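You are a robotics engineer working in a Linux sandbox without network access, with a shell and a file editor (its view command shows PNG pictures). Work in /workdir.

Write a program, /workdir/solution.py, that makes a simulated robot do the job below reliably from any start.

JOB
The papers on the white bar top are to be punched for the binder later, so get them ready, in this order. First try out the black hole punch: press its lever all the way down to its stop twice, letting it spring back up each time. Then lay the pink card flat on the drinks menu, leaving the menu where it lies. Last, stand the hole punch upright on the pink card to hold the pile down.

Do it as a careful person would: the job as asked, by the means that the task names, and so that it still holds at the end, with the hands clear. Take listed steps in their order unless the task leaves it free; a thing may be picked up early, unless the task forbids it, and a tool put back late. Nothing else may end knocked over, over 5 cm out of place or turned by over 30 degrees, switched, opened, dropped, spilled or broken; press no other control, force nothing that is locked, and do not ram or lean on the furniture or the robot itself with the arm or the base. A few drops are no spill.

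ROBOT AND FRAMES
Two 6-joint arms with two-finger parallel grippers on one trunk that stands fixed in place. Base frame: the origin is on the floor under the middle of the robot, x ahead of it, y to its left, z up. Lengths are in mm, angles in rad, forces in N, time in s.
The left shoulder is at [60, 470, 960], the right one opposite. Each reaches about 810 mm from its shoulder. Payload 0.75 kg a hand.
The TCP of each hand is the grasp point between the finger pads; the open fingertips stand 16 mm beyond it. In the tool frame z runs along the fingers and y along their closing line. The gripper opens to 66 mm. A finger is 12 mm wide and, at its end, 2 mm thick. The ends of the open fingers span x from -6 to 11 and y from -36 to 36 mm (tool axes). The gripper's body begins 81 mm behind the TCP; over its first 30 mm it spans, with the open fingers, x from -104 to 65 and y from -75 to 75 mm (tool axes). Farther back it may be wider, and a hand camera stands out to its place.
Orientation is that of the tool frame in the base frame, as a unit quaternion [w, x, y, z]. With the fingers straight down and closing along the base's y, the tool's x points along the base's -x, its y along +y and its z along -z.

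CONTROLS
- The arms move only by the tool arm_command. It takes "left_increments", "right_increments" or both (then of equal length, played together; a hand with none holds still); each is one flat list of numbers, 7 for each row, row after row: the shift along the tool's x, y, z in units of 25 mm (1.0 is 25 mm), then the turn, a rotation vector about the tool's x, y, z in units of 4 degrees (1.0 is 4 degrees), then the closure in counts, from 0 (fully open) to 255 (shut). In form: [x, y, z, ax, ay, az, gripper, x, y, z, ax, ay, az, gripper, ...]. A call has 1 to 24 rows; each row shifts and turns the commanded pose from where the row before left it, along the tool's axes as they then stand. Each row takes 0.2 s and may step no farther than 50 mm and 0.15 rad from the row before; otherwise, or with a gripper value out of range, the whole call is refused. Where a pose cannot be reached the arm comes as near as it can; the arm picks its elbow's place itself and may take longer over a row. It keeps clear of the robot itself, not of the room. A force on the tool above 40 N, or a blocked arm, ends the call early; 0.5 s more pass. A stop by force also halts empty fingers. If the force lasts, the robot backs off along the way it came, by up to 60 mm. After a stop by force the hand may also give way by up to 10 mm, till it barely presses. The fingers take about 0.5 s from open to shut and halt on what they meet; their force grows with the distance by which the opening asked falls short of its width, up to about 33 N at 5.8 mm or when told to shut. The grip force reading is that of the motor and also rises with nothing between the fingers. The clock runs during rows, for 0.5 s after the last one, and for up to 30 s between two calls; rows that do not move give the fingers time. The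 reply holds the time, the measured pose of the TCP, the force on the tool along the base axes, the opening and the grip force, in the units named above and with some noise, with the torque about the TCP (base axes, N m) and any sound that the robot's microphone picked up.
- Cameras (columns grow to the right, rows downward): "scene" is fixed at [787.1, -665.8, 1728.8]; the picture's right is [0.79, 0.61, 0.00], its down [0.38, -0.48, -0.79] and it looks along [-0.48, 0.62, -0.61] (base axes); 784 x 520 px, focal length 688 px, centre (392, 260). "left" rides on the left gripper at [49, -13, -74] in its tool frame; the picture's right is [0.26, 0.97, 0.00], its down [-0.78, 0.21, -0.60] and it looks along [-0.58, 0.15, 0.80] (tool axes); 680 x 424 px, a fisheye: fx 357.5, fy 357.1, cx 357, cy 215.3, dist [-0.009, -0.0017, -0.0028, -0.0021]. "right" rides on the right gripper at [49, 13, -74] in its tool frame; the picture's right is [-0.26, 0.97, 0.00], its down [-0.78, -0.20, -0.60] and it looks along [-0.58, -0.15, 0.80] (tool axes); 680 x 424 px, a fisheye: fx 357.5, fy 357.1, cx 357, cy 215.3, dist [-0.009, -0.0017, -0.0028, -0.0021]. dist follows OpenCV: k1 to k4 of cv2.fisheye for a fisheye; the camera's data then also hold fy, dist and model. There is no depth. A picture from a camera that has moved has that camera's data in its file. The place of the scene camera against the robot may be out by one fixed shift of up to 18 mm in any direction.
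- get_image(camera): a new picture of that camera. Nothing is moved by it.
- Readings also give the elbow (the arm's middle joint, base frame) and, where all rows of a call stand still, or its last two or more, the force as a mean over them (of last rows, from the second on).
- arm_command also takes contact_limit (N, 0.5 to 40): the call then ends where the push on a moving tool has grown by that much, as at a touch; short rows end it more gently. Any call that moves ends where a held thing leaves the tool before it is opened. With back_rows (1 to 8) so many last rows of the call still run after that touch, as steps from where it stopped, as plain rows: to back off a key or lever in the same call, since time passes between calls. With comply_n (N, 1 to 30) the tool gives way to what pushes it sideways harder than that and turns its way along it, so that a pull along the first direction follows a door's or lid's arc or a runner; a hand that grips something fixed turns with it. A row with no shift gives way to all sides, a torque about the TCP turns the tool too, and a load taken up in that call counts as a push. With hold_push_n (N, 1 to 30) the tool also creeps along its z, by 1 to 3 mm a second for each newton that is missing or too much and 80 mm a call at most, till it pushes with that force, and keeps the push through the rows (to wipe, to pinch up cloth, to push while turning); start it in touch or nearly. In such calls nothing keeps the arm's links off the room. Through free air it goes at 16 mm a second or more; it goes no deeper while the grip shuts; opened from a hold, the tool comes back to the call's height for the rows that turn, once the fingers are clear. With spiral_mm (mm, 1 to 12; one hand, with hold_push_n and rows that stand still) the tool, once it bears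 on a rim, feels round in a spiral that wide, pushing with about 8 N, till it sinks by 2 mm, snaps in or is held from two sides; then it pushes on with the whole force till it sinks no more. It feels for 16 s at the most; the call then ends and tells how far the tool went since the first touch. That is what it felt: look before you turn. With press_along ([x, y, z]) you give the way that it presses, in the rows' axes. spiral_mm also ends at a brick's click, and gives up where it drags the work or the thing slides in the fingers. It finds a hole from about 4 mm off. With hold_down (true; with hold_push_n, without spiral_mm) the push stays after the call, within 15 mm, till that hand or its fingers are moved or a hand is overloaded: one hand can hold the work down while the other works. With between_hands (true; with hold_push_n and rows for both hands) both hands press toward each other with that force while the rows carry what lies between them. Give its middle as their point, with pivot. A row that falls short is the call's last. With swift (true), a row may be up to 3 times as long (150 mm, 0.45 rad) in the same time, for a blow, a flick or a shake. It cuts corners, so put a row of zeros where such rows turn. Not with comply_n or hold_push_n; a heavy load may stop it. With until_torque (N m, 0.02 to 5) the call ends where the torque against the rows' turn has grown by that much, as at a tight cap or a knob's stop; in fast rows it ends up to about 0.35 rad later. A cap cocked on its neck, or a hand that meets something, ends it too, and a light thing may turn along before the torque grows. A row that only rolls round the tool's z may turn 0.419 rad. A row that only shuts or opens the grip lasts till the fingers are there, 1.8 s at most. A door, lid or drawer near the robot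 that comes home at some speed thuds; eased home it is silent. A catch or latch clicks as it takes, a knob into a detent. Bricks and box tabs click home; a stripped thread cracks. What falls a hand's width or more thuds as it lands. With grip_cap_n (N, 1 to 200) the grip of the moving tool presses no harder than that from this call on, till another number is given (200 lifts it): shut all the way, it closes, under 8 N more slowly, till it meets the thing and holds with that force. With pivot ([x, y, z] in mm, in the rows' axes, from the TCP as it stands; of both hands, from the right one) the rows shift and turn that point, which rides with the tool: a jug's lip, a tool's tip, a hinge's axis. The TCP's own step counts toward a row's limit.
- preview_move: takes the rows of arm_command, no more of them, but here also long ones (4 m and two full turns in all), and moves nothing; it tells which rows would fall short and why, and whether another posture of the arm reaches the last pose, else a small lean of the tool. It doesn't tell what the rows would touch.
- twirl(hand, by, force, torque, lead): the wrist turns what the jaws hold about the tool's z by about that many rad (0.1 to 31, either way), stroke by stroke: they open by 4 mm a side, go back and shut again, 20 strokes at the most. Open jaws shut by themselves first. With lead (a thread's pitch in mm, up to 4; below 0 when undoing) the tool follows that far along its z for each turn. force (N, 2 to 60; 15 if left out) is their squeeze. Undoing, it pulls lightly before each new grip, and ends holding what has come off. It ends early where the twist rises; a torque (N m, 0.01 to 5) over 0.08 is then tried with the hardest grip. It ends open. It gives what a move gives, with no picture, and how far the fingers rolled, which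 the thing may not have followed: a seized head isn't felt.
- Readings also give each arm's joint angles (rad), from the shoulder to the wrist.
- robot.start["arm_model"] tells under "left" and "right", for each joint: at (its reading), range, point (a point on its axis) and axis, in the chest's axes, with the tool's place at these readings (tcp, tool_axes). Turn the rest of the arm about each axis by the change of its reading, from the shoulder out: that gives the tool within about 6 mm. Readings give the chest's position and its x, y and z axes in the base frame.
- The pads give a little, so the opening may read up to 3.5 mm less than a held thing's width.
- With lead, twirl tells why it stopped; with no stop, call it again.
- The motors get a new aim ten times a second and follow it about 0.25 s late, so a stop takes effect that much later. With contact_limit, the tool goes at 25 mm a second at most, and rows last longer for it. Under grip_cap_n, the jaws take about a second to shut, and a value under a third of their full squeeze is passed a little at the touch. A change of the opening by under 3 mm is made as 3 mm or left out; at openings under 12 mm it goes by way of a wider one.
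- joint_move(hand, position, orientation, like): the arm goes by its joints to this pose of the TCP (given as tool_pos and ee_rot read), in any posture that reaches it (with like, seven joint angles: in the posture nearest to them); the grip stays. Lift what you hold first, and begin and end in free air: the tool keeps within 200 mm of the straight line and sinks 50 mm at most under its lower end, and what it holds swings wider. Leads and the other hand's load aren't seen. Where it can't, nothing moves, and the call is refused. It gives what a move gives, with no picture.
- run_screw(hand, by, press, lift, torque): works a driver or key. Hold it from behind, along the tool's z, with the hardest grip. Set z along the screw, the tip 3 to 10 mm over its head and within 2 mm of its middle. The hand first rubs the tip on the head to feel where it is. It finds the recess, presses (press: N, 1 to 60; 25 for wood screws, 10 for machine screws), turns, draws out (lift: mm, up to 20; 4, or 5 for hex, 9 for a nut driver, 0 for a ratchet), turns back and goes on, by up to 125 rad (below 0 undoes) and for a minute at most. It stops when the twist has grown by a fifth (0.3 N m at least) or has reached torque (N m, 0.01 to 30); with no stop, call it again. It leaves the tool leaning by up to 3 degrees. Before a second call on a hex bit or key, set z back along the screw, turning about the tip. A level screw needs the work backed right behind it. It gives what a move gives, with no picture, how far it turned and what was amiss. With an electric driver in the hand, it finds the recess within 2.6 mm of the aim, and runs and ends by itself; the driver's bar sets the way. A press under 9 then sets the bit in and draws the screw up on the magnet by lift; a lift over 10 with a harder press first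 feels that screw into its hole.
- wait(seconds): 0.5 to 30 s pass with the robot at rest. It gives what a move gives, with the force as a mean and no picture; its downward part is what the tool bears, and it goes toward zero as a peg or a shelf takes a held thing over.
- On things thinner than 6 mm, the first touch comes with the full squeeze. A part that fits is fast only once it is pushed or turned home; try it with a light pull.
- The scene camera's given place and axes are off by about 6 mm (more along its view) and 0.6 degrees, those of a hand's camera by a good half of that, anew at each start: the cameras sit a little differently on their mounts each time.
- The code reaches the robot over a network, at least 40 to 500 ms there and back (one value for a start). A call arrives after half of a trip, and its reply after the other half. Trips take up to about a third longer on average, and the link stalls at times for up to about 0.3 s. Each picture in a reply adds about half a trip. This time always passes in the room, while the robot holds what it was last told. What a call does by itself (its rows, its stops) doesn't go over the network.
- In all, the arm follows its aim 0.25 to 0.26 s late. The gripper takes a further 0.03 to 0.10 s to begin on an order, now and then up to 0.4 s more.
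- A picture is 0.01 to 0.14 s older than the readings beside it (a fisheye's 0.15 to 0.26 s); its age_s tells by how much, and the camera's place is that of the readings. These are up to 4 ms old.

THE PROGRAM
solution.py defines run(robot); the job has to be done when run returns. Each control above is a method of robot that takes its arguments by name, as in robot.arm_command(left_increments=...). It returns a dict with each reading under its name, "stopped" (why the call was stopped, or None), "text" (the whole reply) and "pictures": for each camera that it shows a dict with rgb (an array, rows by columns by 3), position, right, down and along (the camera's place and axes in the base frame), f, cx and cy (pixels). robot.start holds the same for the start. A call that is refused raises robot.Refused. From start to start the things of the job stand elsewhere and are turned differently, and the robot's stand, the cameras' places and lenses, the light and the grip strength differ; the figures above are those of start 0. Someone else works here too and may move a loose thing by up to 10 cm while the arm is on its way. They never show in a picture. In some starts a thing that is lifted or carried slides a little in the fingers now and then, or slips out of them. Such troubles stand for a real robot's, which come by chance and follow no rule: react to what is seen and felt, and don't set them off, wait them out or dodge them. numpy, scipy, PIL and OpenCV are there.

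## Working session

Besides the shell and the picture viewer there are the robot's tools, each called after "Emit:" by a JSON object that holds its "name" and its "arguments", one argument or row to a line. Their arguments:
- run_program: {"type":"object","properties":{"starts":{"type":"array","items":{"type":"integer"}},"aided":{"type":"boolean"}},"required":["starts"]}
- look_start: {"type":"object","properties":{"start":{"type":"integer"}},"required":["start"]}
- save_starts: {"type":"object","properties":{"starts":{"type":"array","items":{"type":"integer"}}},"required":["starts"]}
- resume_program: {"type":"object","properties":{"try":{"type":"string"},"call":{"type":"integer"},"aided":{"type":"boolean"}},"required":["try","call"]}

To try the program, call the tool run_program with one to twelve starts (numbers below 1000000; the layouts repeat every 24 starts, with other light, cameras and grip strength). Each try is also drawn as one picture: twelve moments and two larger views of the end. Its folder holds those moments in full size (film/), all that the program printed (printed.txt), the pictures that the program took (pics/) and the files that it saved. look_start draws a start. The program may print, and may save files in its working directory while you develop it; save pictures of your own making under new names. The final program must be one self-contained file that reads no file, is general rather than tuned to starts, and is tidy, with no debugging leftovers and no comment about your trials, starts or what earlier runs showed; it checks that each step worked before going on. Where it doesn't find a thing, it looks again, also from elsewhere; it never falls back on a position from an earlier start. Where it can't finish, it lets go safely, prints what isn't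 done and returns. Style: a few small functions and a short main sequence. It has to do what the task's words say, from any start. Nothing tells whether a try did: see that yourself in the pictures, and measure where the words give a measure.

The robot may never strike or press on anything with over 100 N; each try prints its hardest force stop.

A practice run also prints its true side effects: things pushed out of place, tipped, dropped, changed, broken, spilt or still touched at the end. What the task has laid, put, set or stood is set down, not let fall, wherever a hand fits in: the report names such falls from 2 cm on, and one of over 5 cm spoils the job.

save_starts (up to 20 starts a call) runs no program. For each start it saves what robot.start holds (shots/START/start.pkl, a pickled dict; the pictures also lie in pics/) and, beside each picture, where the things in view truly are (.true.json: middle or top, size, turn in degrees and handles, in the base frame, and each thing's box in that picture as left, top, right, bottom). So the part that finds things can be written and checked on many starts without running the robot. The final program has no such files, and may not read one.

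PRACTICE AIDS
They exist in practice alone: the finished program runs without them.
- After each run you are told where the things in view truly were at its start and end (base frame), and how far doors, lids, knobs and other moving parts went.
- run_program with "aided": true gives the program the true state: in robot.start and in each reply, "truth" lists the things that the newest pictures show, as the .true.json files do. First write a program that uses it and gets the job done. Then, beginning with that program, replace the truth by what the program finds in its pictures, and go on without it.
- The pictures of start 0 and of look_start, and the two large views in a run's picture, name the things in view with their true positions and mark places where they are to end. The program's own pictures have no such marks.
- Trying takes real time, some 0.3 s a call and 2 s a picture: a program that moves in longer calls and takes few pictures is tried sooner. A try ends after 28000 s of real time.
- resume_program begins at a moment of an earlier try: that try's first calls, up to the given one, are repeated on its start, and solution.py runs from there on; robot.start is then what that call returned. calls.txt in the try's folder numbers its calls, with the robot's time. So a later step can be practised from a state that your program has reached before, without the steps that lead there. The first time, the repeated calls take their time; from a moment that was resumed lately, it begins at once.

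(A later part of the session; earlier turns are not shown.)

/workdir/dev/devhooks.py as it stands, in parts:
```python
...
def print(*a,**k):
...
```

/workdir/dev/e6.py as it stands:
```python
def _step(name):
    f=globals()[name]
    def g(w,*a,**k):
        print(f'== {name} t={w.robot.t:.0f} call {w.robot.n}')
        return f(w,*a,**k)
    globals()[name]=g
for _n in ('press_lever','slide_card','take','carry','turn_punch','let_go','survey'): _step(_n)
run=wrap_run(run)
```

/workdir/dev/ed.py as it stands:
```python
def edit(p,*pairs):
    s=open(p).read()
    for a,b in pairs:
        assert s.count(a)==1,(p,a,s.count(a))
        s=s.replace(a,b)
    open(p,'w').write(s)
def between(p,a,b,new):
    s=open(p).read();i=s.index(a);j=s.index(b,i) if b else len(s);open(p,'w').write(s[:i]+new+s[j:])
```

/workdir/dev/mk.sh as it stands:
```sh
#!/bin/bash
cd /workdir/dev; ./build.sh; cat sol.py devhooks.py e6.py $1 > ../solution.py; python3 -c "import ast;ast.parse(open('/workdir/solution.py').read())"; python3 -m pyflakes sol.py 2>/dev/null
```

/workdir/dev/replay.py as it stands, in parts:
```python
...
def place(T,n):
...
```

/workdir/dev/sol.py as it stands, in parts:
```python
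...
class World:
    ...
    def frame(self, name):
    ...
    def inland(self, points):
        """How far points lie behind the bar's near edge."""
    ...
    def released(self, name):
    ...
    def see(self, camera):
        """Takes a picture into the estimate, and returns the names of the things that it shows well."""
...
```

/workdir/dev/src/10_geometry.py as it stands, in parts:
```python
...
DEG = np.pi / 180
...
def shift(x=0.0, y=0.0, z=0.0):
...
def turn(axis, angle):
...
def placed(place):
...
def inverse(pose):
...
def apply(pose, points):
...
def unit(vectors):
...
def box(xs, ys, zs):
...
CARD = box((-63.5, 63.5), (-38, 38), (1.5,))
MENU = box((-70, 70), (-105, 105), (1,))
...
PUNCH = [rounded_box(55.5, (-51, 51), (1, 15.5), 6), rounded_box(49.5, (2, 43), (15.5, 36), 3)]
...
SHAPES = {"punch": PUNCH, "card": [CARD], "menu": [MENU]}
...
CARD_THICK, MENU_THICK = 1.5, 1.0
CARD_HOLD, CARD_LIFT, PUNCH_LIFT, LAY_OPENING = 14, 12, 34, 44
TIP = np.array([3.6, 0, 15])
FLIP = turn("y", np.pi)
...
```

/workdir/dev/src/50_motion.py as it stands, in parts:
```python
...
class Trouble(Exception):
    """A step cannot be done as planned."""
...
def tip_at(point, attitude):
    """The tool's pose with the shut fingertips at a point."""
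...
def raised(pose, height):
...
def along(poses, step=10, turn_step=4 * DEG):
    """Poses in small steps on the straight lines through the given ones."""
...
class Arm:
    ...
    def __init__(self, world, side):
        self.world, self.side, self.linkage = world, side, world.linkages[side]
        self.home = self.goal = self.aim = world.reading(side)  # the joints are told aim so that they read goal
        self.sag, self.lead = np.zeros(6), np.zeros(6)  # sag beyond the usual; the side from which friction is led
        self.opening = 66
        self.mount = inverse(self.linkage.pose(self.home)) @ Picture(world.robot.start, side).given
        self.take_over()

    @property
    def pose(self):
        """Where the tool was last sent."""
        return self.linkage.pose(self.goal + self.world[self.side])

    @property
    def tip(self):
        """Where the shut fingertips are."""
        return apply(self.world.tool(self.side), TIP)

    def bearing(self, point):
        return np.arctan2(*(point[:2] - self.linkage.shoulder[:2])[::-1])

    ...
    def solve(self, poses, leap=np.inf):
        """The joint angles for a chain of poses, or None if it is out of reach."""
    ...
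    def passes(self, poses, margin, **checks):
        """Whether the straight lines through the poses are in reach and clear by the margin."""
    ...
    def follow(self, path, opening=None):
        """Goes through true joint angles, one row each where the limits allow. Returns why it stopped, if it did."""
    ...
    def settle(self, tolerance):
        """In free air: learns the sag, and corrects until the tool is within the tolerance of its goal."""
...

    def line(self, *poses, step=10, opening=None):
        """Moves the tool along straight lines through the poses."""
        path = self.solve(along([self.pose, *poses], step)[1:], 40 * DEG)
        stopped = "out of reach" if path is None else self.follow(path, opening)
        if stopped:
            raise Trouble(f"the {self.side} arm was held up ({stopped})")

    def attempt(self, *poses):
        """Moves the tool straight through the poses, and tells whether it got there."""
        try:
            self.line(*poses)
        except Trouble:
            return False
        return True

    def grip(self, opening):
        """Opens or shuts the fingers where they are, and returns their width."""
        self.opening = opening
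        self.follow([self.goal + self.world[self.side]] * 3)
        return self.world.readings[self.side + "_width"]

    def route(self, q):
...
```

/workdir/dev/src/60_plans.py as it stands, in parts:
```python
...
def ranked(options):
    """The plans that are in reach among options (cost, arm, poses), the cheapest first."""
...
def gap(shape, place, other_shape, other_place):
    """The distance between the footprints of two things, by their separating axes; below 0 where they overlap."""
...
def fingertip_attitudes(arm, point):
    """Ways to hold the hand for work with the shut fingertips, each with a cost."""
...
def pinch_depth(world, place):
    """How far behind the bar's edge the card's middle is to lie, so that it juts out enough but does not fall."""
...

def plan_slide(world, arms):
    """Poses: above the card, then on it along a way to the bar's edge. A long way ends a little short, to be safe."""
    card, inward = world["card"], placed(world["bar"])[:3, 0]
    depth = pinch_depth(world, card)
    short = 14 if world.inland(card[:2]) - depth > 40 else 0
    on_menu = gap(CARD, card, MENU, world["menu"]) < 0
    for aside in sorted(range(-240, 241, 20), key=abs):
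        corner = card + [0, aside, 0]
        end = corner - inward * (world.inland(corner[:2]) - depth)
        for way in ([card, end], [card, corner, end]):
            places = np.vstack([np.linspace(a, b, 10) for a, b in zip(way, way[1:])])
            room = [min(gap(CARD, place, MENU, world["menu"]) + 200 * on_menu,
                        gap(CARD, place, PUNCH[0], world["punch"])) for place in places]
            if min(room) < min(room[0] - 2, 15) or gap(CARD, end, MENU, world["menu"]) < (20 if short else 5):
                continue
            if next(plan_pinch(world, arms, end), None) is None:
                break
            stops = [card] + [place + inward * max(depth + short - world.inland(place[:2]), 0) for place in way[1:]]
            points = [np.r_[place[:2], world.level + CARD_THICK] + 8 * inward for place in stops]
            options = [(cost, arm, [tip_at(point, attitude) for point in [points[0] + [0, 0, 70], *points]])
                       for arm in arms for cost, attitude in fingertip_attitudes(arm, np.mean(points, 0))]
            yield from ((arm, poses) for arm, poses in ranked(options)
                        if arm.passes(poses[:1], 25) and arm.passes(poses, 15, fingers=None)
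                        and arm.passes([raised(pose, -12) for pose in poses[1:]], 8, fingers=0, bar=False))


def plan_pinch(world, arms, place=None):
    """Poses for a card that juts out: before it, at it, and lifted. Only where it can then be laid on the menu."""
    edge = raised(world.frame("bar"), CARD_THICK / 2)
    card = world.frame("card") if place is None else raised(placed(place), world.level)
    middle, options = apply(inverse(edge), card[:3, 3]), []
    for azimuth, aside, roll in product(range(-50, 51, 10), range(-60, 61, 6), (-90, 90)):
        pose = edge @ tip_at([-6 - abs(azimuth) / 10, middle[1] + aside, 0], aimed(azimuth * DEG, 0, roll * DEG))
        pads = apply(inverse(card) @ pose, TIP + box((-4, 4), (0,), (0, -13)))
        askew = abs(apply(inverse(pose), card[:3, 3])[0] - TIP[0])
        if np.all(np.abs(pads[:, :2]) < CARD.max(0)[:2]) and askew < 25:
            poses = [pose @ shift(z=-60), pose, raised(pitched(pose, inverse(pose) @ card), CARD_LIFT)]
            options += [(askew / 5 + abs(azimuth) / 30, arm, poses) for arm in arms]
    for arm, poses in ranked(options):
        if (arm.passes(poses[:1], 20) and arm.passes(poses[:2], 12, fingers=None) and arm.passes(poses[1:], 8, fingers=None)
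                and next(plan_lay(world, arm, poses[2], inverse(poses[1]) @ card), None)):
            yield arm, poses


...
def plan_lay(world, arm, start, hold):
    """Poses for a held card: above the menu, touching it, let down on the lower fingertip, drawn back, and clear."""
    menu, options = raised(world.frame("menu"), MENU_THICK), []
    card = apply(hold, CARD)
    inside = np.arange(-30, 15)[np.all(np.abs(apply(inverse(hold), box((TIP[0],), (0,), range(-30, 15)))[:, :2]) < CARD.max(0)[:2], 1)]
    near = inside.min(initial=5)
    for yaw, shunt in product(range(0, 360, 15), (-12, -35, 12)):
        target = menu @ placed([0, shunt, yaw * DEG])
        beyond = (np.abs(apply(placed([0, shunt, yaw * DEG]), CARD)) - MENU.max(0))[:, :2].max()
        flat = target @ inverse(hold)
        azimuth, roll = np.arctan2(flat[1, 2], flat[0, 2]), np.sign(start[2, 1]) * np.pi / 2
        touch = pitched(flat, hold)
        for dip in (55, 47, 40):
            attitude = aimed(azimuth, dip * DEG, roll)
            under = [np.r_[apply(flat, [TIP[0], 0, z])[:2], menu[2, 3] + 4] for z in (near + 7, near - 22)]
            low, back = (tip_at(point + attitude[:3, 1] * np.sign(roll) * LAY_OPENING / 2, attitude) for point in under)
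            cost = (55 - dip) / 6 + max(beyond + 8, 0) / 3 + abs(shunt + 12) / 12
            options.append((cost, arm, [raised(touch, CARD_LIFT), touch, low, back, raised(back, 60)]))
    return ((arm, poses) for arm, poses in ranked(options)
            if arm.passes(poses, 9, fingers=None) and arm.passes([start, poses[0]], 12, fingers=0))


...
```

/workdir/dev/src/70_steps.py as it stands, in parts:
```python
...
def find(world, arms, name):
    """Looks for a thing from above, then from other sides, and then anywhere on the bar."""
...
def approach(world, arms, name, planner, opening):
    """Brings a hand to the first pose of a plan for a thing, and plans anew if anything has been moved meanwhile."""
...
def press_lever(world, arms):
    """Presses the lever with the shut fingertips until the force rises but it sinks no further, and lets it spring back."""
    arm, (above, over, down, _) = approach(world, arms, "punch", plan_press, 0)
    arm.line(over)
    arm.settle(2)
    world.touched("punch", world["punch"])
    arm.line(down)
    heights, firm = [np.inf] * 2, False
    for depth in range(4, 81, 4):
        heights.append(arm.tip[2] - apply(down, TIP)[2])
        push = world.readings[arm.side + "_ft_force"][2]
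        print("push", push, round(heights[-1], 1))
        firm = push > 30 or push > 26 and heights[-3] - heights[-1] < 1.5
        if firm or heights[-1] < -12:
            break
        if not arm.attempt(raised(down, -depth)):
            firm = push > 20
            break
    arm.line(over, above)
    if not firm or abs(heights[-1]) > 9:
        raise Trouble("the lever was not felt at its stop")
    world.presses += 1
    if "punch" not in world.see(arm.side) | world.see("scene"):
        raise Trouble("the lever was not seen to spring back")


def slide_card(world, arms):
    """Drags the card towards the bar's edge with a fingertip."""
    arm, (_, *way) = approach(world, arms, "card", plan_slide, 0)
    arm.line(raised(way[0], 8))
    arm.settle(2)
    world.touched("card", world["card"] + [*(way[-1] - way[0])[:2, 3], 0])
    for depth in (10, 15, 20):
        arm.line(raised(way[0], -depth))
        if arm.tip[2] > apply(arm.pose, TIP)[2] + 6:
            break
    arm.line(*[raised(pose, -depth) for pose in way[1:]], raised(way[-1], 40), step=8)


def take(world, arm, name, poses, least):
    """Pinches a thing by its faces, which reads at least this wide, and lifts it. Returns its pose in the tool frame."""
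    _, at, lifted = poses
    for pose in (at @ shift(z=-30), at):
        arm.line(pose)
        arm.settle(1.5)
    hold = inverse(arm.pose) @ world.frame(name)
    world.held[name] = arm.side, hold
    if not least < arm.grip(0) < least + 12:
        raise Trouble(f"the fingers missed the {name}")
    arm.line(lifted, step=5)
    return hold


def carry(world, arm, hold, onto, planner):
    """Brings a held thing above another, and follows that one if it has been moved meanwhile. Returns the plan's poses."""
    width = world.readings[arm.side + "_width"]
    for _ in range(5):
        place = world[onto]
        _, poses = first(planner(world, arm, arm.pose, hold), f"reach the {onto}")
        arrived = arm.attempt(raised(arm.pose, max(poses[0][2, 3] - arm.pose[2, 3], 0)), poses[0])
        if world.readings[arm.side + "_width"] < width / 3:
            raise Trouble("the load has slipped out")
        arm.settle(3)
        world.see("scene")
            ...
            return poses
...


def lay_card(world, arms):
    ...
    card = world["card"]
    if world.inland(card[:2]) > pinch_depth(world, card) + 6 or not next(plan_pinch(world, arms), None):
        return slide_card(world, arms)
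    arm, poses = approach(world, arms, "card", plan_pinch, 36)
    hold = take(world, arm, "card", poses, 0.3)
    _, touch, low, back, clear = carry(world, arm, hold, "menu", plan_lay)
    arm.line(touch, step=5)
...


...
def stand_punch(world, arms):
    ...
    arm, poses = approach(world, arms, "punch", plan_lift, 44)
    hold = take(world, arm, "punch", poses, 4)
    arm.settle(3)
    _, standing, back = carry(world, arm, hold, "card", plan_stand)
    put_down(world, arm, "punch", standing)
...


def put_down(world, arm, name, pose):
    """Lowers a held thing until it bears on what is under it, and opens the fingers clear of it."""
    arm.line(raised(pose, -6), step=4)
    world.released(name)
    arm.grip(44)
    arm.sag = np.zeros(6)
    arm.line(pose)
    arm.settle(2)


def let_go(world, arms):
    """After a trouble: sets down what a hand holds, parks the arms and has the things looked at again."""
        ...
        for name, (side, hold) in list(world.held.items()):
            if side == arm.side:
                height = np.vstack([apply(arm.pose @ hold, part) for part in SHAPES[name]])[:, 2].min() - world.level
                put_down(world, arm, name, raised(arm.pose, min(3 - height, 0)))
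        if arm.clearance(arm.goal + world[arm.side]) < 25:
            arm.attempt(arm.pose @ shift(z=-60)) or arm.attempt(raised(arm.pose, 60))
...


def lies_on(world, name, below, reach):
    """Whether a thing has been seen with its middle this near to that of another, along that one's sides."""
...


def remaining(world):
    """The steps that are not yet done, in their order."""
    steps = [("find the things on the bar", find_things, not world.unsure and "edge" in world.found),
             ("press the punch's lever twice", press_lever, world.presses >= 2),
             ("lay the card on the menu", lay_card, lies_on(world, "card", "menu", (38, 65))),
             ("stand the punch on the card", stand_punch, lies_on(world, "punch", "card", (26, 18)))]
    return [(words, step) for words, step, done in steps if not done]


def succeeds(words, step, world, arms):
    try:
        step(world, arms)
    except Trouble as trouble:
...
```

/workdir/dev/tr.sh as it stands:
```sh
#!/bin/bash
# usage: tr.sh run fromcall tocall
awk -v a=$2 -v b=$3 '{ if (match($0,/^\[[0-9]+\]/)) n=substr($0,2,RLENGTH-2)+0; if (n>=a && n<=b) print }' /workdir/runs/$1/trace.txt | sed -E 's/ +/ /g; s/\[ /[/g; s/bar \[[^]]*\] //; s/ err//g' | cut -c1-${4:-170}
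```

```bash
cd /workdir/dev; export OMP_NUM_THREADS=1; python3 - <<'E'
from ed import *
p='src/60_plans.py'
between(p,'def plan_slide','def plan_pinch','''def overhang(world, points):
    """How far points lie beyond the menu's sides."""
    return (np.abs(apply(inverse(placed(world["menu"])), points)) - MENU.max(0))[..., :2].max(-1)


def drags(world, arms, spots):
    """Plans for a fingertip that drags the card: above the first spot, then on the card through all of them."""
    points = [np.r_[spot[:2], world.level + CARD_THICK] for spot in spots]
    options = [(cost, arm, [tip_at(point, attitude) for point in [points[0] + [0, 0, 70], *points]])
               for arm in arms for cost, attitude in fingertip_attitudes(arm, np.mean(points, 0))]
    return ((arm, poses) for arm, poses in ranked(options)
            if arm.passes(poses[:1], 25) and arm.passes(poses, 15, fingers=None)
            and arm.passes([raised(pose, -12) for pose in poses[1:]], 8, fingers=0, bar=False))


def plan_slide(world, arms):
    """Drags that bring the card to the bar's edge. A long way ends a little short, to be safe."""
    card, inward = world["card"], placed(world["bar"])[:3, 0]
    depth = pinch_depth(world, card)
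    short = 14 if world.inland(card[:2]) - depth > 40 else 0
    for aside in sorted(range(-240, 241, 20), key=abs):
        corner = card + [0, aside, 0]
        end = corner - inward * (world.inland(corner[:2]) - depth)
        for way in ([card, end], [card, corner, end]):
            places = np.vstack([np.linspace(a, b, 10) for a, b in zip(way, way[1:])])
            room = [min(gap(CARD, place, MENU, world["menu"]), gap(CARD, place, PUNCH[0], world["punch"])) for place in places]
            if min(room) < min(room[0] - 2, 15) or gap(CARD, end, MENU, world["menu"]) < (20 if short else 5):
                continue
            if next(plan_pinch(world, arms, end), None) is None:
                break
            stops = [card] + [place + inward * max(depth + short - world.inland(place[:2]), 0) for place in way[1:]]
            yield from drags(world, arms, [stop + 8 * inward for stop in stops])


def plan_free(world, arms):
    """Drags that pull a card off the menu by its part on the bare bar, for it does not slide on the menu."""
    card, spots = world["card"], apply(placed(world["card"]), box((-52, 0, 52), (-26, 0, 26), (0,)))
    spots = spots[world.inland(spots) > 15]
    spot = spots[np.argmax(overhang(world, spots))]
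    for length, angle in product(range(30, 220, 15), range(0, 360, 20)):
        step = length * turn("z", angle * DEG)[:3, 0]
        if (gap(CARD, card + step, MENU, world["menu"]) > 20 and gap(CARD, card + step, PUNCH[0], world["punch"]) > 10
                and overhang(world, spot + unit(step)) > overhang(world, spot)
                and world.inland(card + step) > 25 and world.inland(spot + step) > 15):
            yield from drags(world, arms, [spot, spot + step])


''')
edit(p,('''        beyond = (np.abs(apply(placed([0, shunt, yaw * DEG]), CARD)) - MENU.max(0))[:, :2].max()
''','''        beyond = overhang(world, apply(target, CARD)).max()
'''),('''            under = [np.r_[apply(flat, [TIP[0], 0, z])[:2], menu[2, 3] + 4] for z in (near + 7, near - 22)]
''','''            under = [np.r_[apply(flat, [TIP[0], 0, near + z])[:2], menu[2, 3] + height] for z, height in ((7, 7), (-22, 11))]
'''))
p='src/50_motion.py'
between(p,'    def line(','    def attempt','''    def line(self, *poses, step=10, opening=None):
        """Moves the tool along straight lines through the poses. A stop of the stretched arm may be only its friction."""
        path, stopped = self.solve(along([self.pose, *poses], step)[1:], 40 * DEG), "out of reach"
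        for _ in range(0 if path is None else 3):
            stopped = self.follow(path, opening)
            if not stopped or "force" not in stopped or self.goal[2] > self.BENT:
                break
            path = path[np.argmin(np.linalg.norm(path - self.goal - self.world[self.side], axis=1)):]
        if stopped:
            raise Trouble(f"the {self.side} arm was held up ({stopped})")

''')
edit(p,('''    def bearing(''','''    @property
    def width(self):
        return self.world.readings[self.side + "_width"]

    def bearing('''),('''        self.follow([self.goal + self.world[self.side]] * 3)
        return self.world.readings[self.side + "_width"]
''','''        self.follow([self.goal + self.world[self.side]] * 3)
'''),('Opens or shuts the fingers where they are, and returns their width.','Opens or shuts the fingers where they are.'))
p='src/70_steps.py'
edit(p,('''        print("push", push, round(heights[-1], 1))
''',''),('''    if "punch" not in world.see(arm.side) | world.see("scene"):
        raise Trouble("the lever was not seen to spring back")
''','''    if "punch" not in world.see(arm.side) | world.see("scene"):  # its outline fits only with the lever up
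        find(world, arms, "punch")
'''),('''def slide_card(world, arms):
    """Drags the card towards the bar's edge with a fingertip."""
    arm, (_, *way) = approach(world, arms, "card", plan_slide, 0)
''','''def slide_card(world, arms, planner):
    """Drags the card over the bar with a fingertip."""
    arm, (_, *way) = approach(world, arms, "card", planner, 0)
'''),('''    if world.inland(card[:2]) > pinch_depth(world, card) + 6 or not next(plan_pinch(world, arms), None):
        return slide_card(world, arms)
''','''    if gap(CARD, card, MENU, world["menu"]) < 0:
        return slide_card(world, arms, plan_free)
    if world.inland(card[:2]) > pinch_depth(world, card) + 6 or not next(plan_pinch(world, arms), None):
        return slide_card(world, arms, plan_slide)
'''),('''def take(world, arm, name, poses, least):
    """Pinches a thing by its faces, which reads at least this wide, and lifts it. Returns its pose in the tool frame."""
''','''def holds(arm, name):
    least, most = PINCHED[name]
    return least < arm.width < most


def take(world, arm, name, poses):
    """Pinches a thing by its faces and lifts it. Returns its pose in the tool frame."""
'''),('''    if not least < arm.grip(0) < least + 12:
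''','''    arm.grip(0)
    if not holds(arm, name):
'''),('''def carry(world, arm, hold, onto, planner):
    """Brings a held thing above another, and follows that one if it has been moved meanwhile. Returns the plan's poses."""
    width = world.readings[arm.side + "_width"]
''','''def carry(world, arm, name, onto, planner):
    """Brings a held thing above another, and follows that one if it has been moved meanwhile. Returns the plan's poses."""
'''),('planner(world, arm, arm.pose, hold)','planner(world, arm, arm.pose, world.held[name][1])'),
('''        if world.readings[arm.side + "_width"] < width / 3:
            raise Trouble("the load has slipped out")
''','''        if not holds(arm, name):
            raise Trouble(f"the {name} has slipped out")
'''),('''    hold = take(world, arm, "card", poses, 0.3)
''','''    take(world, arm, "card", poses)
'''),('carry(world, arm, hold, "menu", plan_lay)','carry(world, arm, "card", "menu", plan_lay)'),
('''    hold = take(world, arm, "punch", poses, 4)
''','''    take(world, arm, "punch", poses)
'''),('carry(world, arm, hold, "card", plan_stand)','carry(world, arm, "punch", "card", plan_stand)'),
('''    hold = inverse(arm.pose) @ world.frame(name)
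    world.held[name] = arm.side, hold
''','''    world.held[name] = arm.side, inverse(arm.pose) @ world.frame(name)
'''),('''    arm.line(lifted, step=5)
    return hold
''','''    arm.line(lifted, step=5)
'''),(' and lifts it. Returns its pose in the tool frame.',' and lifts it.'),
('''            if side == arm.side:
                height = np.vstack([apply(arm.pose @ hold, part) for part in SHAPES[name]])[:, 2].min() - world.level
                put_down(world, arm, name, raised(arm.pose, min(3 - height, 0)))
''','''            if side == arm.side and holds(arm, name):
                height = np.vstack([apply(arm.pose @ hold, part) for part in SHAPES[name]])[:, 2].min() - world.level
                put_down(world, arm, name, raised(arm.pose, min(3 - height, 0)))
            elif side == arm.side:
                world.released(name)
                arm.grip(36)
                arm.attempt(arm.pose @ shift(z=-60))
'''))
between(p,'def lies_on','def succeeds','''def remaining(world):
    """The steps that have not yet been seen or felt to be done, in their order."""
    laid = not {"card", "menu"} & world.unsure and overhang(world, apply(world.frame("card"), CARD)).max() < 28
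    offset = apply(inverse(world.frame("card")), world.frame("punch")[:3, 3])[:2]
    steps = [("find the things on the bar", find_things, not world.unsure and "edge" in world.found),
             ("press the punch's lever twice", press_lever, world.presses >= 2),
             ("lay the card on the menu", lay_card, laid),
             ("stand the punch on the card", stand_punch, laid and not world.unsure and np.all(np.abs(offset) < (26, 18)))]
    return [(words, step) for words, step, done in steps if not done]


''')
edit('src/10_geometry.py',('''TIP = np.array''','''PINCHED = {"card": (0.3, 6), "punch": (4, 16)}  # the widths that the shut fingers read on a thing
TIP = np.array'''))
E
./mk.sh; sed -n '/^def let_go/,/^def remaining/p' src/70_steps.py; grep -h "stopped" ../runs/*/printed.txt | cut -c1-110 | sed -E 's/[0-9]+/N/g' | sort | uniq -c
```

```text
def let_go(world, arms):
    """After a trouble: sets down what a hand holds, parks the arms and has the things looked at again."""
    for arm in arms:
        for name, (side, hold) in list(world.held.items()):
            if side == arm.side and holds(arm, name):
                height = np.vstack([apply(arm.pose @ hold, part) for part in SHAPES[name]])[:, 2].min() - world.level
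                put_down(world, arm, name, raised(arm.pose, min(3 - height, 0)))
            elif side == arm.side:
                world.released(name)
                arm.grip(36)
                arm.attempt(arm.pose @ shift(z=-60))
        if arm.clearance(arm.goal + world[arm.side]) < 25:
            arm.attempt(arm.pose @ shift(z=-60)) or arm.attempt(raised(arm.pose, 60))
    alone(arms, None)
    pile = list(SHAPES)
    world.unsure |= {name for i, name in enumerate(pile)
                     if all(gap(SHAPES[name][0], world[name], SHAPES[top][0], world[top]) > 0 for top in pile[:i])}
    world.see("scene")


def remaining(world):
      1     raise Trouble(f"the {self.side} arm stopped: {stopped}")
      4    !! stopped N stopped in row N (left hand): the force on the tool passed its limit at N N (the readings a
      1    !! stopped N stopped in row N (left hand): the force on the tool passed its limit at N N (the readings ar
      1 <run_path>.Trouble: the left arm stopped: stopped in row N (left hand): the force on the tool passed its limit
      2 Trying to stand the punch on the card: the left arm stopped on its way: stopped in row N (left hand): the forc
      2 Trying to stand the punch on the card: the left arm was held up (stopped in row N (left hand): the force on th
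```

```bash
cd /workdir/dev; python3 - <<'E'
from ed import *
p='src/70_steps.py'
edit(p,('arm.grip(36)','arm.grip(min(arm.width + 14, 66))'))
between(p,'def put_down','def let_go','''def put_down(world, arm, name, pose):
    """Lowers a held thing until it bears on what is under it, and opens the fingers clear of it."""
    arm.attempt(raised(pose, -6), step=4)
    world.released(name)
    arm.grip(44)
    arm.sag = np.zeros(6)
    arm.line(pose)
    arm.settle(2)


''')
edit('src/50_motion.py',('def attempt(self, *poses):','def attempt(self, *poses, step=10):'),('            self.line(*poses)\n','            self.line(*poses, step=step)\n'))
edit('e6.py',) 
E
./mk.sh
```

```text
(no output)
```

Emit:
{"name": "run_program", "arguments": {
  "starts": [33,25,26,28,30,32,35,36,37,38,39,40],
  "aided": true
}}

```text
start 33: the program ran to its end; ended at 379 s after 188 calls; force stops 2, the hardest at 40 N; side effects: none; picture: runs/012_start33/film.png
truly, at the start (base frame, mm): hole punch lever middle [596.0, 161.0, 1093.0], turned to -0.0 degrees (shut 0.0, open 16.0); booking card middle [448.0, -314.0, 1036.0], turned -30.0 degrees; laminated drinks menu middle [506.0, -100.0, 1036.0], turned 168.0 degrees; hole punch middle [586.0, 164.0, 1054.0], turned 74.0 degrees; tall glass middle [690.0, -417.0, 1110.0], turned 180.0 degrees
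truly, at the end (base frame, mm): hole punch lever middle [519.0, -84.0, 1096.0], turned to -0.0 degrees (shut 0.0, open 16.0); booking card middle [520.0, -99.0, 1037.0], turned -13.0 degrees; laminated drinks menu middle [506.0, -100.0, 1035.0], turned 168.0 degrees; hole punch middle [516.0, -93.0, 1057.0], turned 159.0 degrees; tall glass middle [690.0, -417.0, 1110.0], turned 180.0 degrees
truly, parts that move: hole punch lever turns from 0 (shut) to 16 (open) degrees: -0 at the start, -0 to 16 on the way, -0 at the end
   !! stopped 169 stopped in row 1 (left hand): the force on the tool passed its limit at 40 N (the readings are from after the stop); the commanded pose is now the measured one | time_s: 343.3 left_tool_pos: [589.0, 111.0, 1117.2
   !! stopped 171 stopped in row 5 (left hand): the force on the tool passed its limit at 40 N (the readings are from after the stop); the commanded pose is now the measured one | time_s: 345.6 left_tool_pos: [586.0, 102.3, 1115.2
All done.

start 25: the program ran to its end; ended at 255 s after 132 calls; force stops 0; side effects: none; picture: runs/012_start25/film.png
truly, at the start (base frame, mm): hole punch lever middle [623.0, 261.0, 1093.0], turned to -0.0 degrees (shut 0.0, open 16.0); booking card middle [451.0, -191.0, 1036.0], turned 22.0 degrees; laminated drinks menu middle [545.0, 31.0, 1036.0], turned -79.0 degrees; hole punch middle [633.0, 265.0, 1054.0], turned -68.0 degrees
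truly, at the end (base frame, mm): hole punch lever middle [520.0, 28.0, 1096.0], turned to -0.0 degrees (shut 0.0, open 16.0); booking card middle [534.0, 29.0, 1037.0], turned 38.0 degrees; laminated drinks menu middle [545.0, 31.0, 1035.0], turned -79.0 degrees; hole punch middle [530.0, 27.0, 1057.0], turned -92.0 degrees
truly, parts that move: hole punch lever turns from 0 (shut) to 16 (open) degrees: -0 at the start, -0 to 16 on the way, -0 at the end
All done.

start 26: the program ran to its end; ended at 319 s after 140 calls; force stops 0; side effects: none; picture: runs/012_start26/film.png
truly, at the start (base frame, mm): hole punch lever middle [523.0, 294.0, 1093.0], turned to -0.0 degrees (shut 0.0, open 16.0); booking card middle [464.0, -237.0, 1036.0], turned 60.0 degrees; laminated drinks menu middle [512.0, 3.0, 1036.0], turned -175.0 degrees; hole punch middle [516.0, 301.0, 1054.0], turned 45.0 degrees; tall glass middle [690.0, -349.0, 1110.0], turned 180.0 degrees
truly, at the end (base frame, mm): hole punch lever middle [508.0, -6.0, 1096.0], turned to -0.0 degrees (shut 0.0, open 16.0); booking card middle [523.0, 2.0, 1037.0], turned 71.0 degrees; laminated drinks menu middle [514.0, 2.0, 1035.0], turned -176.0 degrees; hole punch middle [516.0, 0.0, 1057.0], turned -51.0 degrees
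truly, parts that move: hole punch lever turns from 0 (shut) to 16 (open) degrees: -0 at the start, -0 to 16 on the way, -0 at the end
All done.

start 28: the program ran to its end; ended at 242 s after 120 calls; force stops 0; side effects: none; picture: runs/012_start28/film.png
truly, at the start (base frame, mm): hole punch lever middle [584.0, 314.0, 1093.0], turned to -0.0 degrees (shut 0.0, open 16.0); booking card middle [396.0, -202.0, 1036.0], turned -148.0 degrees; laminated drinks menu middle [519.0, -41.0, 1036.0], turned -102.0 degrees; hole punch middle [588.0, 304.0, 1054.0], turned -156.0 degrees; tall glass middle [690.0, -354.0, 1110.0], turned 180.0 degrees
truly, at the end (base frame, mm): hole punch lever middle [512.0, -30.0, 1096.0], turned to -0.0 degrees (shut 0.0, open 16.0); booking card middle [512.0, -40.0, 1037.0], turned -116.0 degrees; laminated drinks menu middle [519.0, -41.0, 1035.0], turned -102.0 degrees; hole punch middle [514.0, -40.0, 1057.0], turned -166.0 degrees; tall glass middle [690.0, -354.0, 1110.0], turned 180.0 degrees
truly, parts that move: hole punch lever turns from 0 (shut) to 16 (open) degrees: -0 at the start, -0 to 16 on the way, -0 at the end
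All done.

start 30: the program ran to its end; ended at 250 s after 124 calls; force stops 0; side effects: none; picture: runs/012_start30/film.png
truly, at the start (base frame, mm): hole punch lever middle [495.0, 165.0, 1093.0], turned to -0.0 degrees (shut 0.0, open 16.0); booking card middle [410.0, -200.0, 1036.0], turned -144.0 degrees; laminated drinks menu middle [488.0, 4.0, 1036.0], turned 93.0 degrees; hole punch middle [505.0, 167.0, 1054.0], turned -79.0 degrees; tall glass middle [690.0, -421.0, 1110.0], turned 180.0 degrees
truly, at the end (base frame, mm): hole punch lever middle [497.0, -2.0, 1096.0], turned to -0.0 degrees (shut 0.0, open 16.0); booking card middle [509.0, -6.0, 1037.0], turned -111.0 degrees; laminated drinks menu middle [488.0, 4.0, 1035.0], turned 93.0 degrees; hole punch middle [508.0, -4.0, 1057.0], turned -101.0 degrees; tall glass middle [690.0, -421.0, 1110.0], turned 180.0 degrees
truly, parts that move: hole punch lever turns from 0 (shut) to 16 (open) degrees: -0 at the start, -0 to 16 on the way, -0 at the end
All done.

start 32: the program ran to its end; ended at 238 s after 119 calls; force stops 0; side effects: none; picture: runs/012_start32/film.png
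truly, at the start (base frame, mm): hole punch lever middle [371.0, 287.0, 1093.0], turned to -0.0 degrees (shut 0.0, open 16.0); booking card middle [414.0, -213.0, 1036.0], turned 107.0 degrees; laminated drinks menu middle [423.0, 58.0, 1036.0], turned -6.0 degrees; hole punch middle [381.0, 288.0, 1054.0], turned -85.0 degrees; tall glass middle [690.0, -387.0, 1110.0], turned 180.0 degrees
truly, at the end (base frame, mm): hole punch lever middle [423.0, 52.0, 1096.0], turned to -0.0 degrees (shut 0.0, open 16.0); booking card middle [430.0, 48.0, 1037.0], turned 171.0 degrees; laminated drinks menu middle [423.0, 58.0, 1035.0], turned -6.0 degrees; hole punch middle [433.0, 50.0, 1057.0], turned -99.0 degrees; tall glass middle [690.0, -387.0, 1110.0], turned 180.0 degrees
truly, parts that move: hole punch lever turns from 0 (shut) to 16 (open) degrees: -0 at the start, -0 to 16 on the way, -0 at the end
All done.

start 35: the program ran to its end; ended at 315 s after 198 calls; force stops 18, the hardest at 40 N; side effects: none; picture: runs/012_start35/film.png
truly, at the start (base frame, mm): hole punch lever middle [390.0, 207.0, 1093.0], turned to -0.0 degrees (shut 0.0, open 16.0); booking card middle [460.0, -336.0, 1036.0], turned 155.0 degrees; laminated drinks menu middle [499.0, -8.0, 1036.0], turned -87.0 degrees; hole punch middle [389.0, 217.0, 1054.0], turned 6.0 degrees; tall glass middle [690.0, -422.0, 1110.0], turned 180.0 degrees
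truly, at the end (base frame, mm): hole punch lever middle [494.0, -41.0, 1096.0], turned to -0.0 degrees (shut 0.0, open 16.0); booking card middle [493.0, -28.0, 1037.0], turned -176.0 degrees; laminated drinks menu middle [499.0, -8.0, 1035.0], turned -87.0 degrees; hole punch middle [493.0, -30.0, 1057.0], turned 3.0 degrees; tall glass middle [690.0, -422.0, 1110.0], turned 180.0 degrees
truly, parts that move: hole punch lever turns from 0 (shut) to 16 (open) degrees: -0 at the start, -0 to 16 on the way, -0 at the end
m after the stop); the commanded pose is now the measured one | time_s: 231.0 left_tool_pos: [265.4, 469.5, 1189.
   !! stopped 143 stopped in row 4 (right hand): the force on the tool passed its limit at 40 N (the readings are from after the stop); the commanded pose is now the measured one | time_s: 233.1 left_tool_pos: [265.4, 469.5, 1189.
   !! stopped 145 stopped in row 3 (right hand): the force on the tool passed its limit at 40 N (the readings are from after the stop); the commanded pose is now the measured one | time_s: 235.0 left_tool_pos: [265.4, 469.5, 1189.
   !! stopped 148 stopped in row 6 (right hand): the force on the tool passed its limit at 40 N (the readings are from after the stop); the commanded pose is now the measured one | time_s: 238.0 left_tool_pos: [265.4, 469.5, 1189.
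   !! stopped 150 stopped in row 6 (right hand): the force on the tool passed its limit at 40 N (the readings are from after the stop); the commanded pose is now the measured one | time_s: 240.6 left_tool_pos: [265.4, 469.5, 1189.
   !! stopped 152 stopped in row 6 (right hand): the force on the tool passed its limit at 40 N (the readings are from after the stop); the commanded pose is now the measured one | time_s: 243.1 left_tool_pos: [265.4, 469.5, 1189.
   !! stopped 154 stopped in row 1 (right hand): the force on the tool passed its limit at 40 N (the readings are from after the stop); the commanded pose is now the measured one | time_s: 245.1 left_tool_pos: [265.3, 469.5, 1189.
   !! stopped 157 stopped in row 6 (right hand): the force on the tool passed its limit at 40 N (the readings are from after the stop); the commanded pose is now the measured one | time_s: 248.0 left_tool_pos: [265.3, 469.5, 1189.
   !! stopped 159 stopped in row 2 (right hand): the force on the tool passed its limit at 40 N (the readings are from after the stop); the commanded pose is now the measured one | time_s: 249.8 left_tool_pos: [265.3, 469.5, 1189.
   !! stopped 161 stopped in row 3 (right hand): the force on the tool passed its limit at 40 N (the readings are from after the stop); the commanded pose is now the measured one | time_s: 251.8 left_tool_pos: [265.3, 469.5, 1189.
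   !! stopped 162 stopped (right hand): the force on the tool passed its limit at 40 N (the readings are from after the stop); the commanded pose is now the measured one | time_s: 252.5 left_tool_pos: [265.3, 469.5, 1189.1] left_e
Trying to stand the punch on the card: cannot get above the card.
All done.

start 36: the program ran to its end; ended at 242 s after 123 calls; force stops 0; side effects: none; picture: runs/012_start36/film.png
truly, at the start (base frame, mm): hole punch lever middle [498.0, 285.0, 1093.0], turned to -0.0 degrees (shut 0.0, open 16.0); booking card middle [396.0, -234.0, 1036.0], turned -157.0 degrees; laminated drinks menu middle [472.0, -43.0, 1036.0], turned -82.0 degrees; hole punch middle [508.0, 284.0, 1054.0], turned -95.0 degrees
truly, at the end (base frame, mm): hole punch lever middle [458.0, -41.0, 1096.0], turned to -0.0 degrees (shut 0.0, open 16.0); booking card middle [471.0, -48.0, 1037.0], turned -143.0 degrees; laminated drinks menu middle [472.0, -43.0, 1035.0], turned -82.0 degrees; hole punch middle [467.0, -47.0, 1057.0], turned -124.0 degrees
truly, parts that move: hole punch lever turns from 0 (shut) to 16 (open) degrees: -0 at the start, -0 to 16 on the way, -0 at the end
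All done.

start 37: the program ran to its end; ended at 896 s after 425 calls; force stops 0; side effects: none; picture: runs/012_start37/film.png
truly, at the start (base frame, mm): hole punch lever middle [427.0, 267.0, 1093.0], turned to -0.0 degrees (shut 0.0, open 16.0); booking card middle [597.0, -218.0, 1036.0], turned -66.0 degrees; laminated drinks menu middle [452.0, -28.0, 1036.0], turned -173.0 degrees; hole punch middle [426.0, 277.0, 1054.0], turned 7.0 degrees; tall glass middle [690.0, -464.0, 1110.0], turned 180.0 degrees
truly, at the end (base frame, mm): hole punch lever middle [447.0, -17.0, 1096.0], turned to -0.0 degrees (shut 0.0, open 16.0); booking card middle [462.0, -8.0, 1037.0], turned -15.0 degrees; laminated drinks menu middle [452.0, -28.0, 1035.0], turned -173.0 degrees; hole punch middle [455.0, -10.0, 1057.0], turned -47.0 degrees; tall glass middle [690.0, -464.0, 1110.0], turned 180.0 degrees
truly, parts that move: hole punch lever turns from 0 (shut) to 16 (open) degrees: -0 at the start, -0 to 16 on the way, -0 at the end
All done.

start 38: the program ran to its end; ended at 250 s after 126 calls; force stops 0; side effects: none; picture: runs/012_start38/film.png
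truly, at the start (base frame, mm): hole punch lever middle [542.0, 322.0, 1093.0], turned to -0.0 degrees (shut 0.0, open 16.0); booking card middle [523.0, -302.0, 1036.0], turned 151.0 degrees; laminated drinks menu middle [526.0, 9.0, 1036.0], turned -99.0 degrees; hole punch middle [539.0, 312.0, 1054.0], turned 165.0 degrees; tall glass middle [690.0, -417.0, 1110.0], turned 180.0 degrees
truly, at the end (base frame, mm): hole punch lever middle [522.0, 20.0, 1096.0], turned to -0.0 degrees (shut 0.0, open 16.0); booking card middle [522.0, 6.0, 1037.0], turned -171.0 degrees; laminated drinks menu middle [526.0, 9.0, 1035.0], turned -99.0 degrees; hole punch middle [518.0, 10.0, 1057.0], turned 161.0 degrees; tall glass middle [690.0, -417.0, 1110.0], turned 180.0 degrees
truly, parts that move: hole punch lever turns from 0 (shut) to 16 (open) degrees: -0 at the start, -0 to 16 on the way, -0 at the end
All done.

start 39: the program ran to its end; ended at 431 s after 184 calls; force stops 1, the hardest at 40 N; side effects: none; picture: runs/012_start39/film.png
truly, at the start (base frame, mm): hole punch lever middle [602.0, 228.0, 1093.0], turned to -0.0 degrees (shut 0.0, open 16.0); booking card middle [546.0, -205.0, 1036.0], turned 74.0 degrees; laminated drinks menu middle [436.0, 19.0, 1036.0], turned -112.0 degrees; hole punch middle [592.0, 232.0, 1054.0], turned 69.0 degrees; tall glass middle [690.0, -398.0, 1110.0], turned 180.0 degrees
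truly, at the end (base frame, mm): hole punch lever middle [435.0, 33.0, 1096.0], turned to -0.0 degrees (shut 0.0, open 16.0); booking card middle [429.0, 20.0, 1037.0], turned 143.0 degrees; laminated drinks menu middle [436.0, 18.0, 1035.0], turned -112.0 degrees; hole punch middle [429.0, 24.0, 1057.0], turned 144.0 degrees; tall glass middle [690.0, -398.0, 1110.0], turned 180.0 degrees
truly, parts that move: hole punch lever turns from 0 (shut) to 16 (open) degrees: -0 at the start, -0 to 16 on the way, -0 at the end
   !! stopped 40 stopped in row 1 (left hand): the force on the tool passed its limit at 40 N (the readings are from after the stop); the commanded pose is now the measured one | time_s: 85.9 left_tool_pos: [620.0, 223.0, 1111.6] 
All done.

start 40: the program ran to its end; ended at 205 s after 112 calls; force stops 0; side effects: none; picture: runs/012_start40/film.png
truly, at the start (base frame, mm): hole punch lever middle [417.0, 230.0, 1093.0], turned to -0.0 degrees (shut 0.0, open 16.0); booking card middle [381.0, -305.0, 1036.0], turned -107.0 degrees; laminated drinks menu middle [465.0, -65.0, 1036.0], turned -76.0 degrees; hole punch middle [412.0, 221.0, 1054.0], turned 149.0 degrees; tall glass middle [690.0, -475.0, 1110.0], turned 180.0 degrees
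truly, at the end (base frame, mm): hole punch lever middle [467.0, -63.0, 1096.0], turned to -0.0 degrees (shut 0.0, open 16.0); booking card middle [464.0, -69.0, 1037.0], turned -72.0 degrees; laminated drinks menu middle [465.0, -65.0, 1035.0], turned -76.0 degrees; hole punch middle [465.0, -73.0, 1057.0], turned 168.0 degrees; tall glass middle [690.0, -475.0, 1110.0], turned 180.0 degrees
truly, parts that move: hole punch lever turns from 0 (shut) to 16 (open) degrees: -0 at the start, -0 to 16 on the way, -0 at the end
All done.
```

```bash
cd /workdir/dev; ./tr.sh 012_start35 108 175 150 | sed -E 's/: the force.*//' ; N=punch python3 moves.py 012_start35
```

```text
[108] t=199 line r tip [378.5 134.9 74.4] miss [1.2 0.4 -2.6] dq [-0.1 0.4 -0.5 -1. 0.5 0.7] F [2.4, 1.8, 4.2] w 44.9 0.0
[111] t=201 see r p punch [1.3 -7.8 -0.6] card [-0.6 -3.7 -0. ] menu [-0.8 -4.3 -0.8] lev 1038.2
[112] t=201 see s mp punch [1.3 -7.7 -0.7] card [-0.6 -3.6 -0. ] menu [-0.8 -4.3 -0.8] lev 1038.2
== take t=201 call 112
[113] t=203 line r tip [382. 168.6 69.1] miss [-1.6 0. 0.9] dq [0.1 -0.2 0.2 0.1 -0. -0. ] F [-14.3, -21.3, -5.0] w 44.9 0.0
[117] t=207 line r tip [390.4 194.6 63.9] miss [1.7 -2.4 3.5] dq [-0.2 -0.4 0.1 -0.2 0.3 0.2] F [-16.2, -24.7, -4.6] w 44.9 0.1
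[122] t=212 grip r tip [389.4 195.8 62.2] miss [0.7 -1.2 1.8] dq [-0.1 -0.2 0.1 0.1 0.1 -0.1] F [-0.1, 2.5, -1.4] w 8.8 32.5
[123] t=214 line r tip [391.1 196.3 87.2] miss [2.4 -0.7 -7.2] dq [-0.2 0.2 0.5 0.3 0.2 -0.4] F [-21.7, -28.8, -11.8] w 8.8 33.1
== carry t=216 call 126
 !! stopped 127 stopped in row 4 (right hand)
 !! stopped 129 stopped in row 3 (right hand)
 !! stopped 131 stopped in row 4 (right hand)
[132] t=222 line r tip [397.8 189.8 66.1] miss [0.9 0.3 -1.1] dq [0. 0.2 -0.3 -0.4 0. 0.5] F [9.6, 11.7, -2.9] w 8.8 32.9
[133] t=222 see s m punch [-4.7 0.3 -0.7] card [-0.6 -3.6 -0. ] menu [-0.8 -4.3 -0.8] lev 1038.2
 !! stopped 134 stopped in row 6 (right hand)
 !! stopped 135 stopped (right hand)
 !! stopped 136 stopped in row 4 (right hand)
 !! stopped 138 stopped in row 2 (right hand)
[139] t=229 line r tip [406.6 176.3 69.8] miss [-0.4 0.8 -0. ] dq [0.1 -0.1 0.4 0.3 -0.6 -0.3] F [22.0, 29.9, 4.2] w 8.8 32.8
[140] t=229 see s m punch [-13.7 15.3 -0.7] card [-0.6 -3.7 -0. ] menu [-0.8 -4.3 -0.8] lev 1038.2
 !! stopped 141 stopped in row 6 (right hand)
 !! stopped 143 stopped in row 4 (right hand)
 !! stopped 145 stopped in row 3 (right hand)
[146] t=236 line r tip [416.4 161.1 70.8] miss [0.3 1. -0.7] dq [0.1 0.1 0. -0.2 -0.4 0.3] F [21.2, 26.7, 4.6] w 8.8 33.0
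[147] t=236 see s m punch [-23.7 31.3 -0.7] card [-0.6 -3.6 -0. ] menu [-0.8 -4.3 -0.8] lev 1038.2
 !! stopped 148 stopped in row 6 (right hand)
 !! stopped 150 stopped in row 6 (right hand)
 !! stopped 152 stopped in row 6 (right hand)
[153] t=244 line r tip [420.4 152.2 73.7] miss [0.7 1. -8.1] dq [0.1 0.4 0.4 -0.2 -0.2 0.2] F [25.1, 29.4, 3.7] w 8.8 33.2
 !! stopped 154 stopped in row 1 (right hand)
[156] t=246 see s m punch [-28.7 41.3 0.3] card [-0.6 -3.6 -0. ] menu [-0.8 -4.3 -0.8] lev 1038.2
 !! stopped 157 stopped in row 6 (right hand)
 !! stopped 159 stopped in row 2 (right hand)
 !! stopped 161 stopped in row 3 (right hand)
 !! stopped 162 stopped (right hand)
[162] t=252 line r tip [427.3 141.2 78.4] miss [0.5 -0.4 1.4] dq [0. 0. -0.3 -0.4 0.1 0.1] F [-4.9, -6.3, -4.1] w 8.8 32.7
[163] t=252 see s m punch [-33.7 53.3 -0.7] card [-0.6 -3.6 -0. ] menu [-0.8 -4.3 -0.8] lev 1038.2
Trying to stand the punch on the card: cannot get above the card.
== let_go t=252 call 163
[164] t=254 line r tip [425.9 140.6 74.5] miss [-0.9 -1. 6.3] dq [0. -0.5 -0. -0. 0. -0.5] F [20.4, 23.0, 10.3] w 8.8 32.7
[165] t=256 grip r tip [426.8 140.2 73.2] miss [0. -1.4 5. ] dq [-0.1 -0.5 0.2 0.4 -0.1 -1. ] F [-1.4, -1.9, 0.1] w 43.9 0.0
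[166] t=257 line r tip [430.8 143.6 45.1] miss [4. 2.1 -29.1] dq [-0.1 2.1 0.1 -0.6 0.5 0.2] F [-21.7, -27.7, -9.4] w 43.9 0.1
[169] t=261 line r tip [414.9 89. 98.1] miss [-2.1 1.4 -0.4] dq [0.3 -0. 0.1 -0.2 -0.1 -0.1] F [19.6, 21.3, 8.2] w 43.9 0.1
[171] t=269 travel r tip [271.4 -464.1 132.9] miss [6.6 4.5 -1.1] dq [3.6 1.9 -1.2 -2.5 0.6 2.1] F [-1.0, 1.2, -4.3] w 66.0 0.1
[172] t=269 see s cmp punch [-0.1 -5.5 -0.3] card [-0.7 -4.1 -0. ] menu [-1. -4.5 -0.8] lev 1038.2
[174] t=275 travel r tip [419.5 72.4 111.4] miss [4.2 4.4 -25.6] dq [0. 2.1 -0.3 -1.7 0.7 0.6] F [-15.5, -15.9, -4.4] w 44.9 0.2
[175] t=277 line r tip [416.8 71. 50.8] miss [1.6 3. -26.2] dq [0. 2. -0. -1.6 0.5 0.7] F [3.7, 3.6, 7.4] w 44.9 0.0
012_start35
  hole punch calls 122-123 [ 389.  217. 1054.    6.] -> [ 390.  217. 1079.    6.]
  hole punch calls 124-125 [ 389.  218. 1080.    6.] -> [ 386.  219. 1081.    6.]
  hole punch calls 125-126 [ 386.  219. 1081.    6.] -> [ 388.  219. 1086.    6.]
  hole punch calls 126-127 [ 388.  219. 1086.    6.] -> [ 393.  213. 1066.    7.]
  hole punch calls 128-129 [ 393.  213. 1065.    6.] -> [ 393.  212. 1058.    6.]
  hole punch calls 130-131 [ 394.  212. 1058.    6.] -> [ 394.  210. 1058.    6.]
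  hole punch calls 133-134 [ 395.  210. 1058.    6.] -> [ 400.  200. 1071.    6.]
  hole punch calls 135-136 [ 400.  200. 1071.    6.] -> [ 403.  194. 1061.    7.]
  hole punch calls 140-141 [ 404.  195. 1060.    6.] -> [ 410.  185. 1066.    6.]
  hole punch calls 141-142 [ 410.  185. 1066.    6.] -> [ 412.  185. 1064.    6.]
  hole punch calls 142-143 [ 412.  185. 1064.    6.] -> [ 411.  182. 1062.    6.]
  hole punch calls 144-145 [ 411.  183. 1062.    6.] -> [ 413.  178. 1062.    6.]
  hole punch calls 147-148 [ 414.  179. 1062.    6.] -> [ 419.  168. 1067.    6.]
  hole punch calls 149-150 [ 420.  168. 1066.    5.] -> [ 418.  168. 1069.    6.]
  hole punch calls 151-152 [ 418.  168. 1069.    6.] -> [ 418.  168. 1072.    6.]
  hole punch calls 152-153 [ 418.  168. 1072.    6.] -> [ 418.  168. 1065.    6.]
  hole punch calls 156-157 [ 419.  169. 1063.    5.] -> [ 423.  160. 1075.    6.]
  hole punch calls 157-158 [ 423.  160. 1075.    6.] -> [ 424.  160. 1077.    5.]
  hole punch calls 158-159 [ 424.  160. 1077.    5.] -> [ 425.  159. 1069.    5.]
  hole punch calls 159-160 [ 425.  159. 1069.    5.] -> [ 424.  159. 1071.    5.]
  hole punch calls 160-161 [ 424.  159. 1071.    5.] -> [ 424.  157. 1067.    6.]
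  hole punch calls 163-164 [ 424.  157. 1068.    6.] -> [ 424.  156. 1064.    6.]
  hole punch calls 164-165 [ 424.  156. 1064.    6.] -> [ 426.  154. 1054.    8.]
  hole punch calls 168-169 [ 426.  154. 1054.    8.] -> [ 425.  149. 1054.    8.]
  hole punch calls 184-185 [ 425.  149. 1054.    8.] -> [ 424.  149. 1078.    8.]
  hole punch calls 186-187 [ 424.  149. 1078.    8.] -> [ 426.  148. 1089.    7.]
  hole punch calls 187-188 [ 426.  148. 1089.    7.] -> [ 498.  -12. 1093.    4.]
  hole punch calls 188-189 [ 498.  -12. 1093.    4.] -> [ 496.  -13. 1090.    4.]
  hole punch calls 190-191 [ 496.  -13. 1090.    4.] -> [ 495.  -16. 1059.    4.]
  hole punch calls 191-192 [ 495.  -16. 1059.    4.] -> [ 495.  -16. 1057.    4.]
  hole punch calls 193-194 [ 495.  -16. 1057.    4.] -> [ 493.  -30. 1057.    3.]
```

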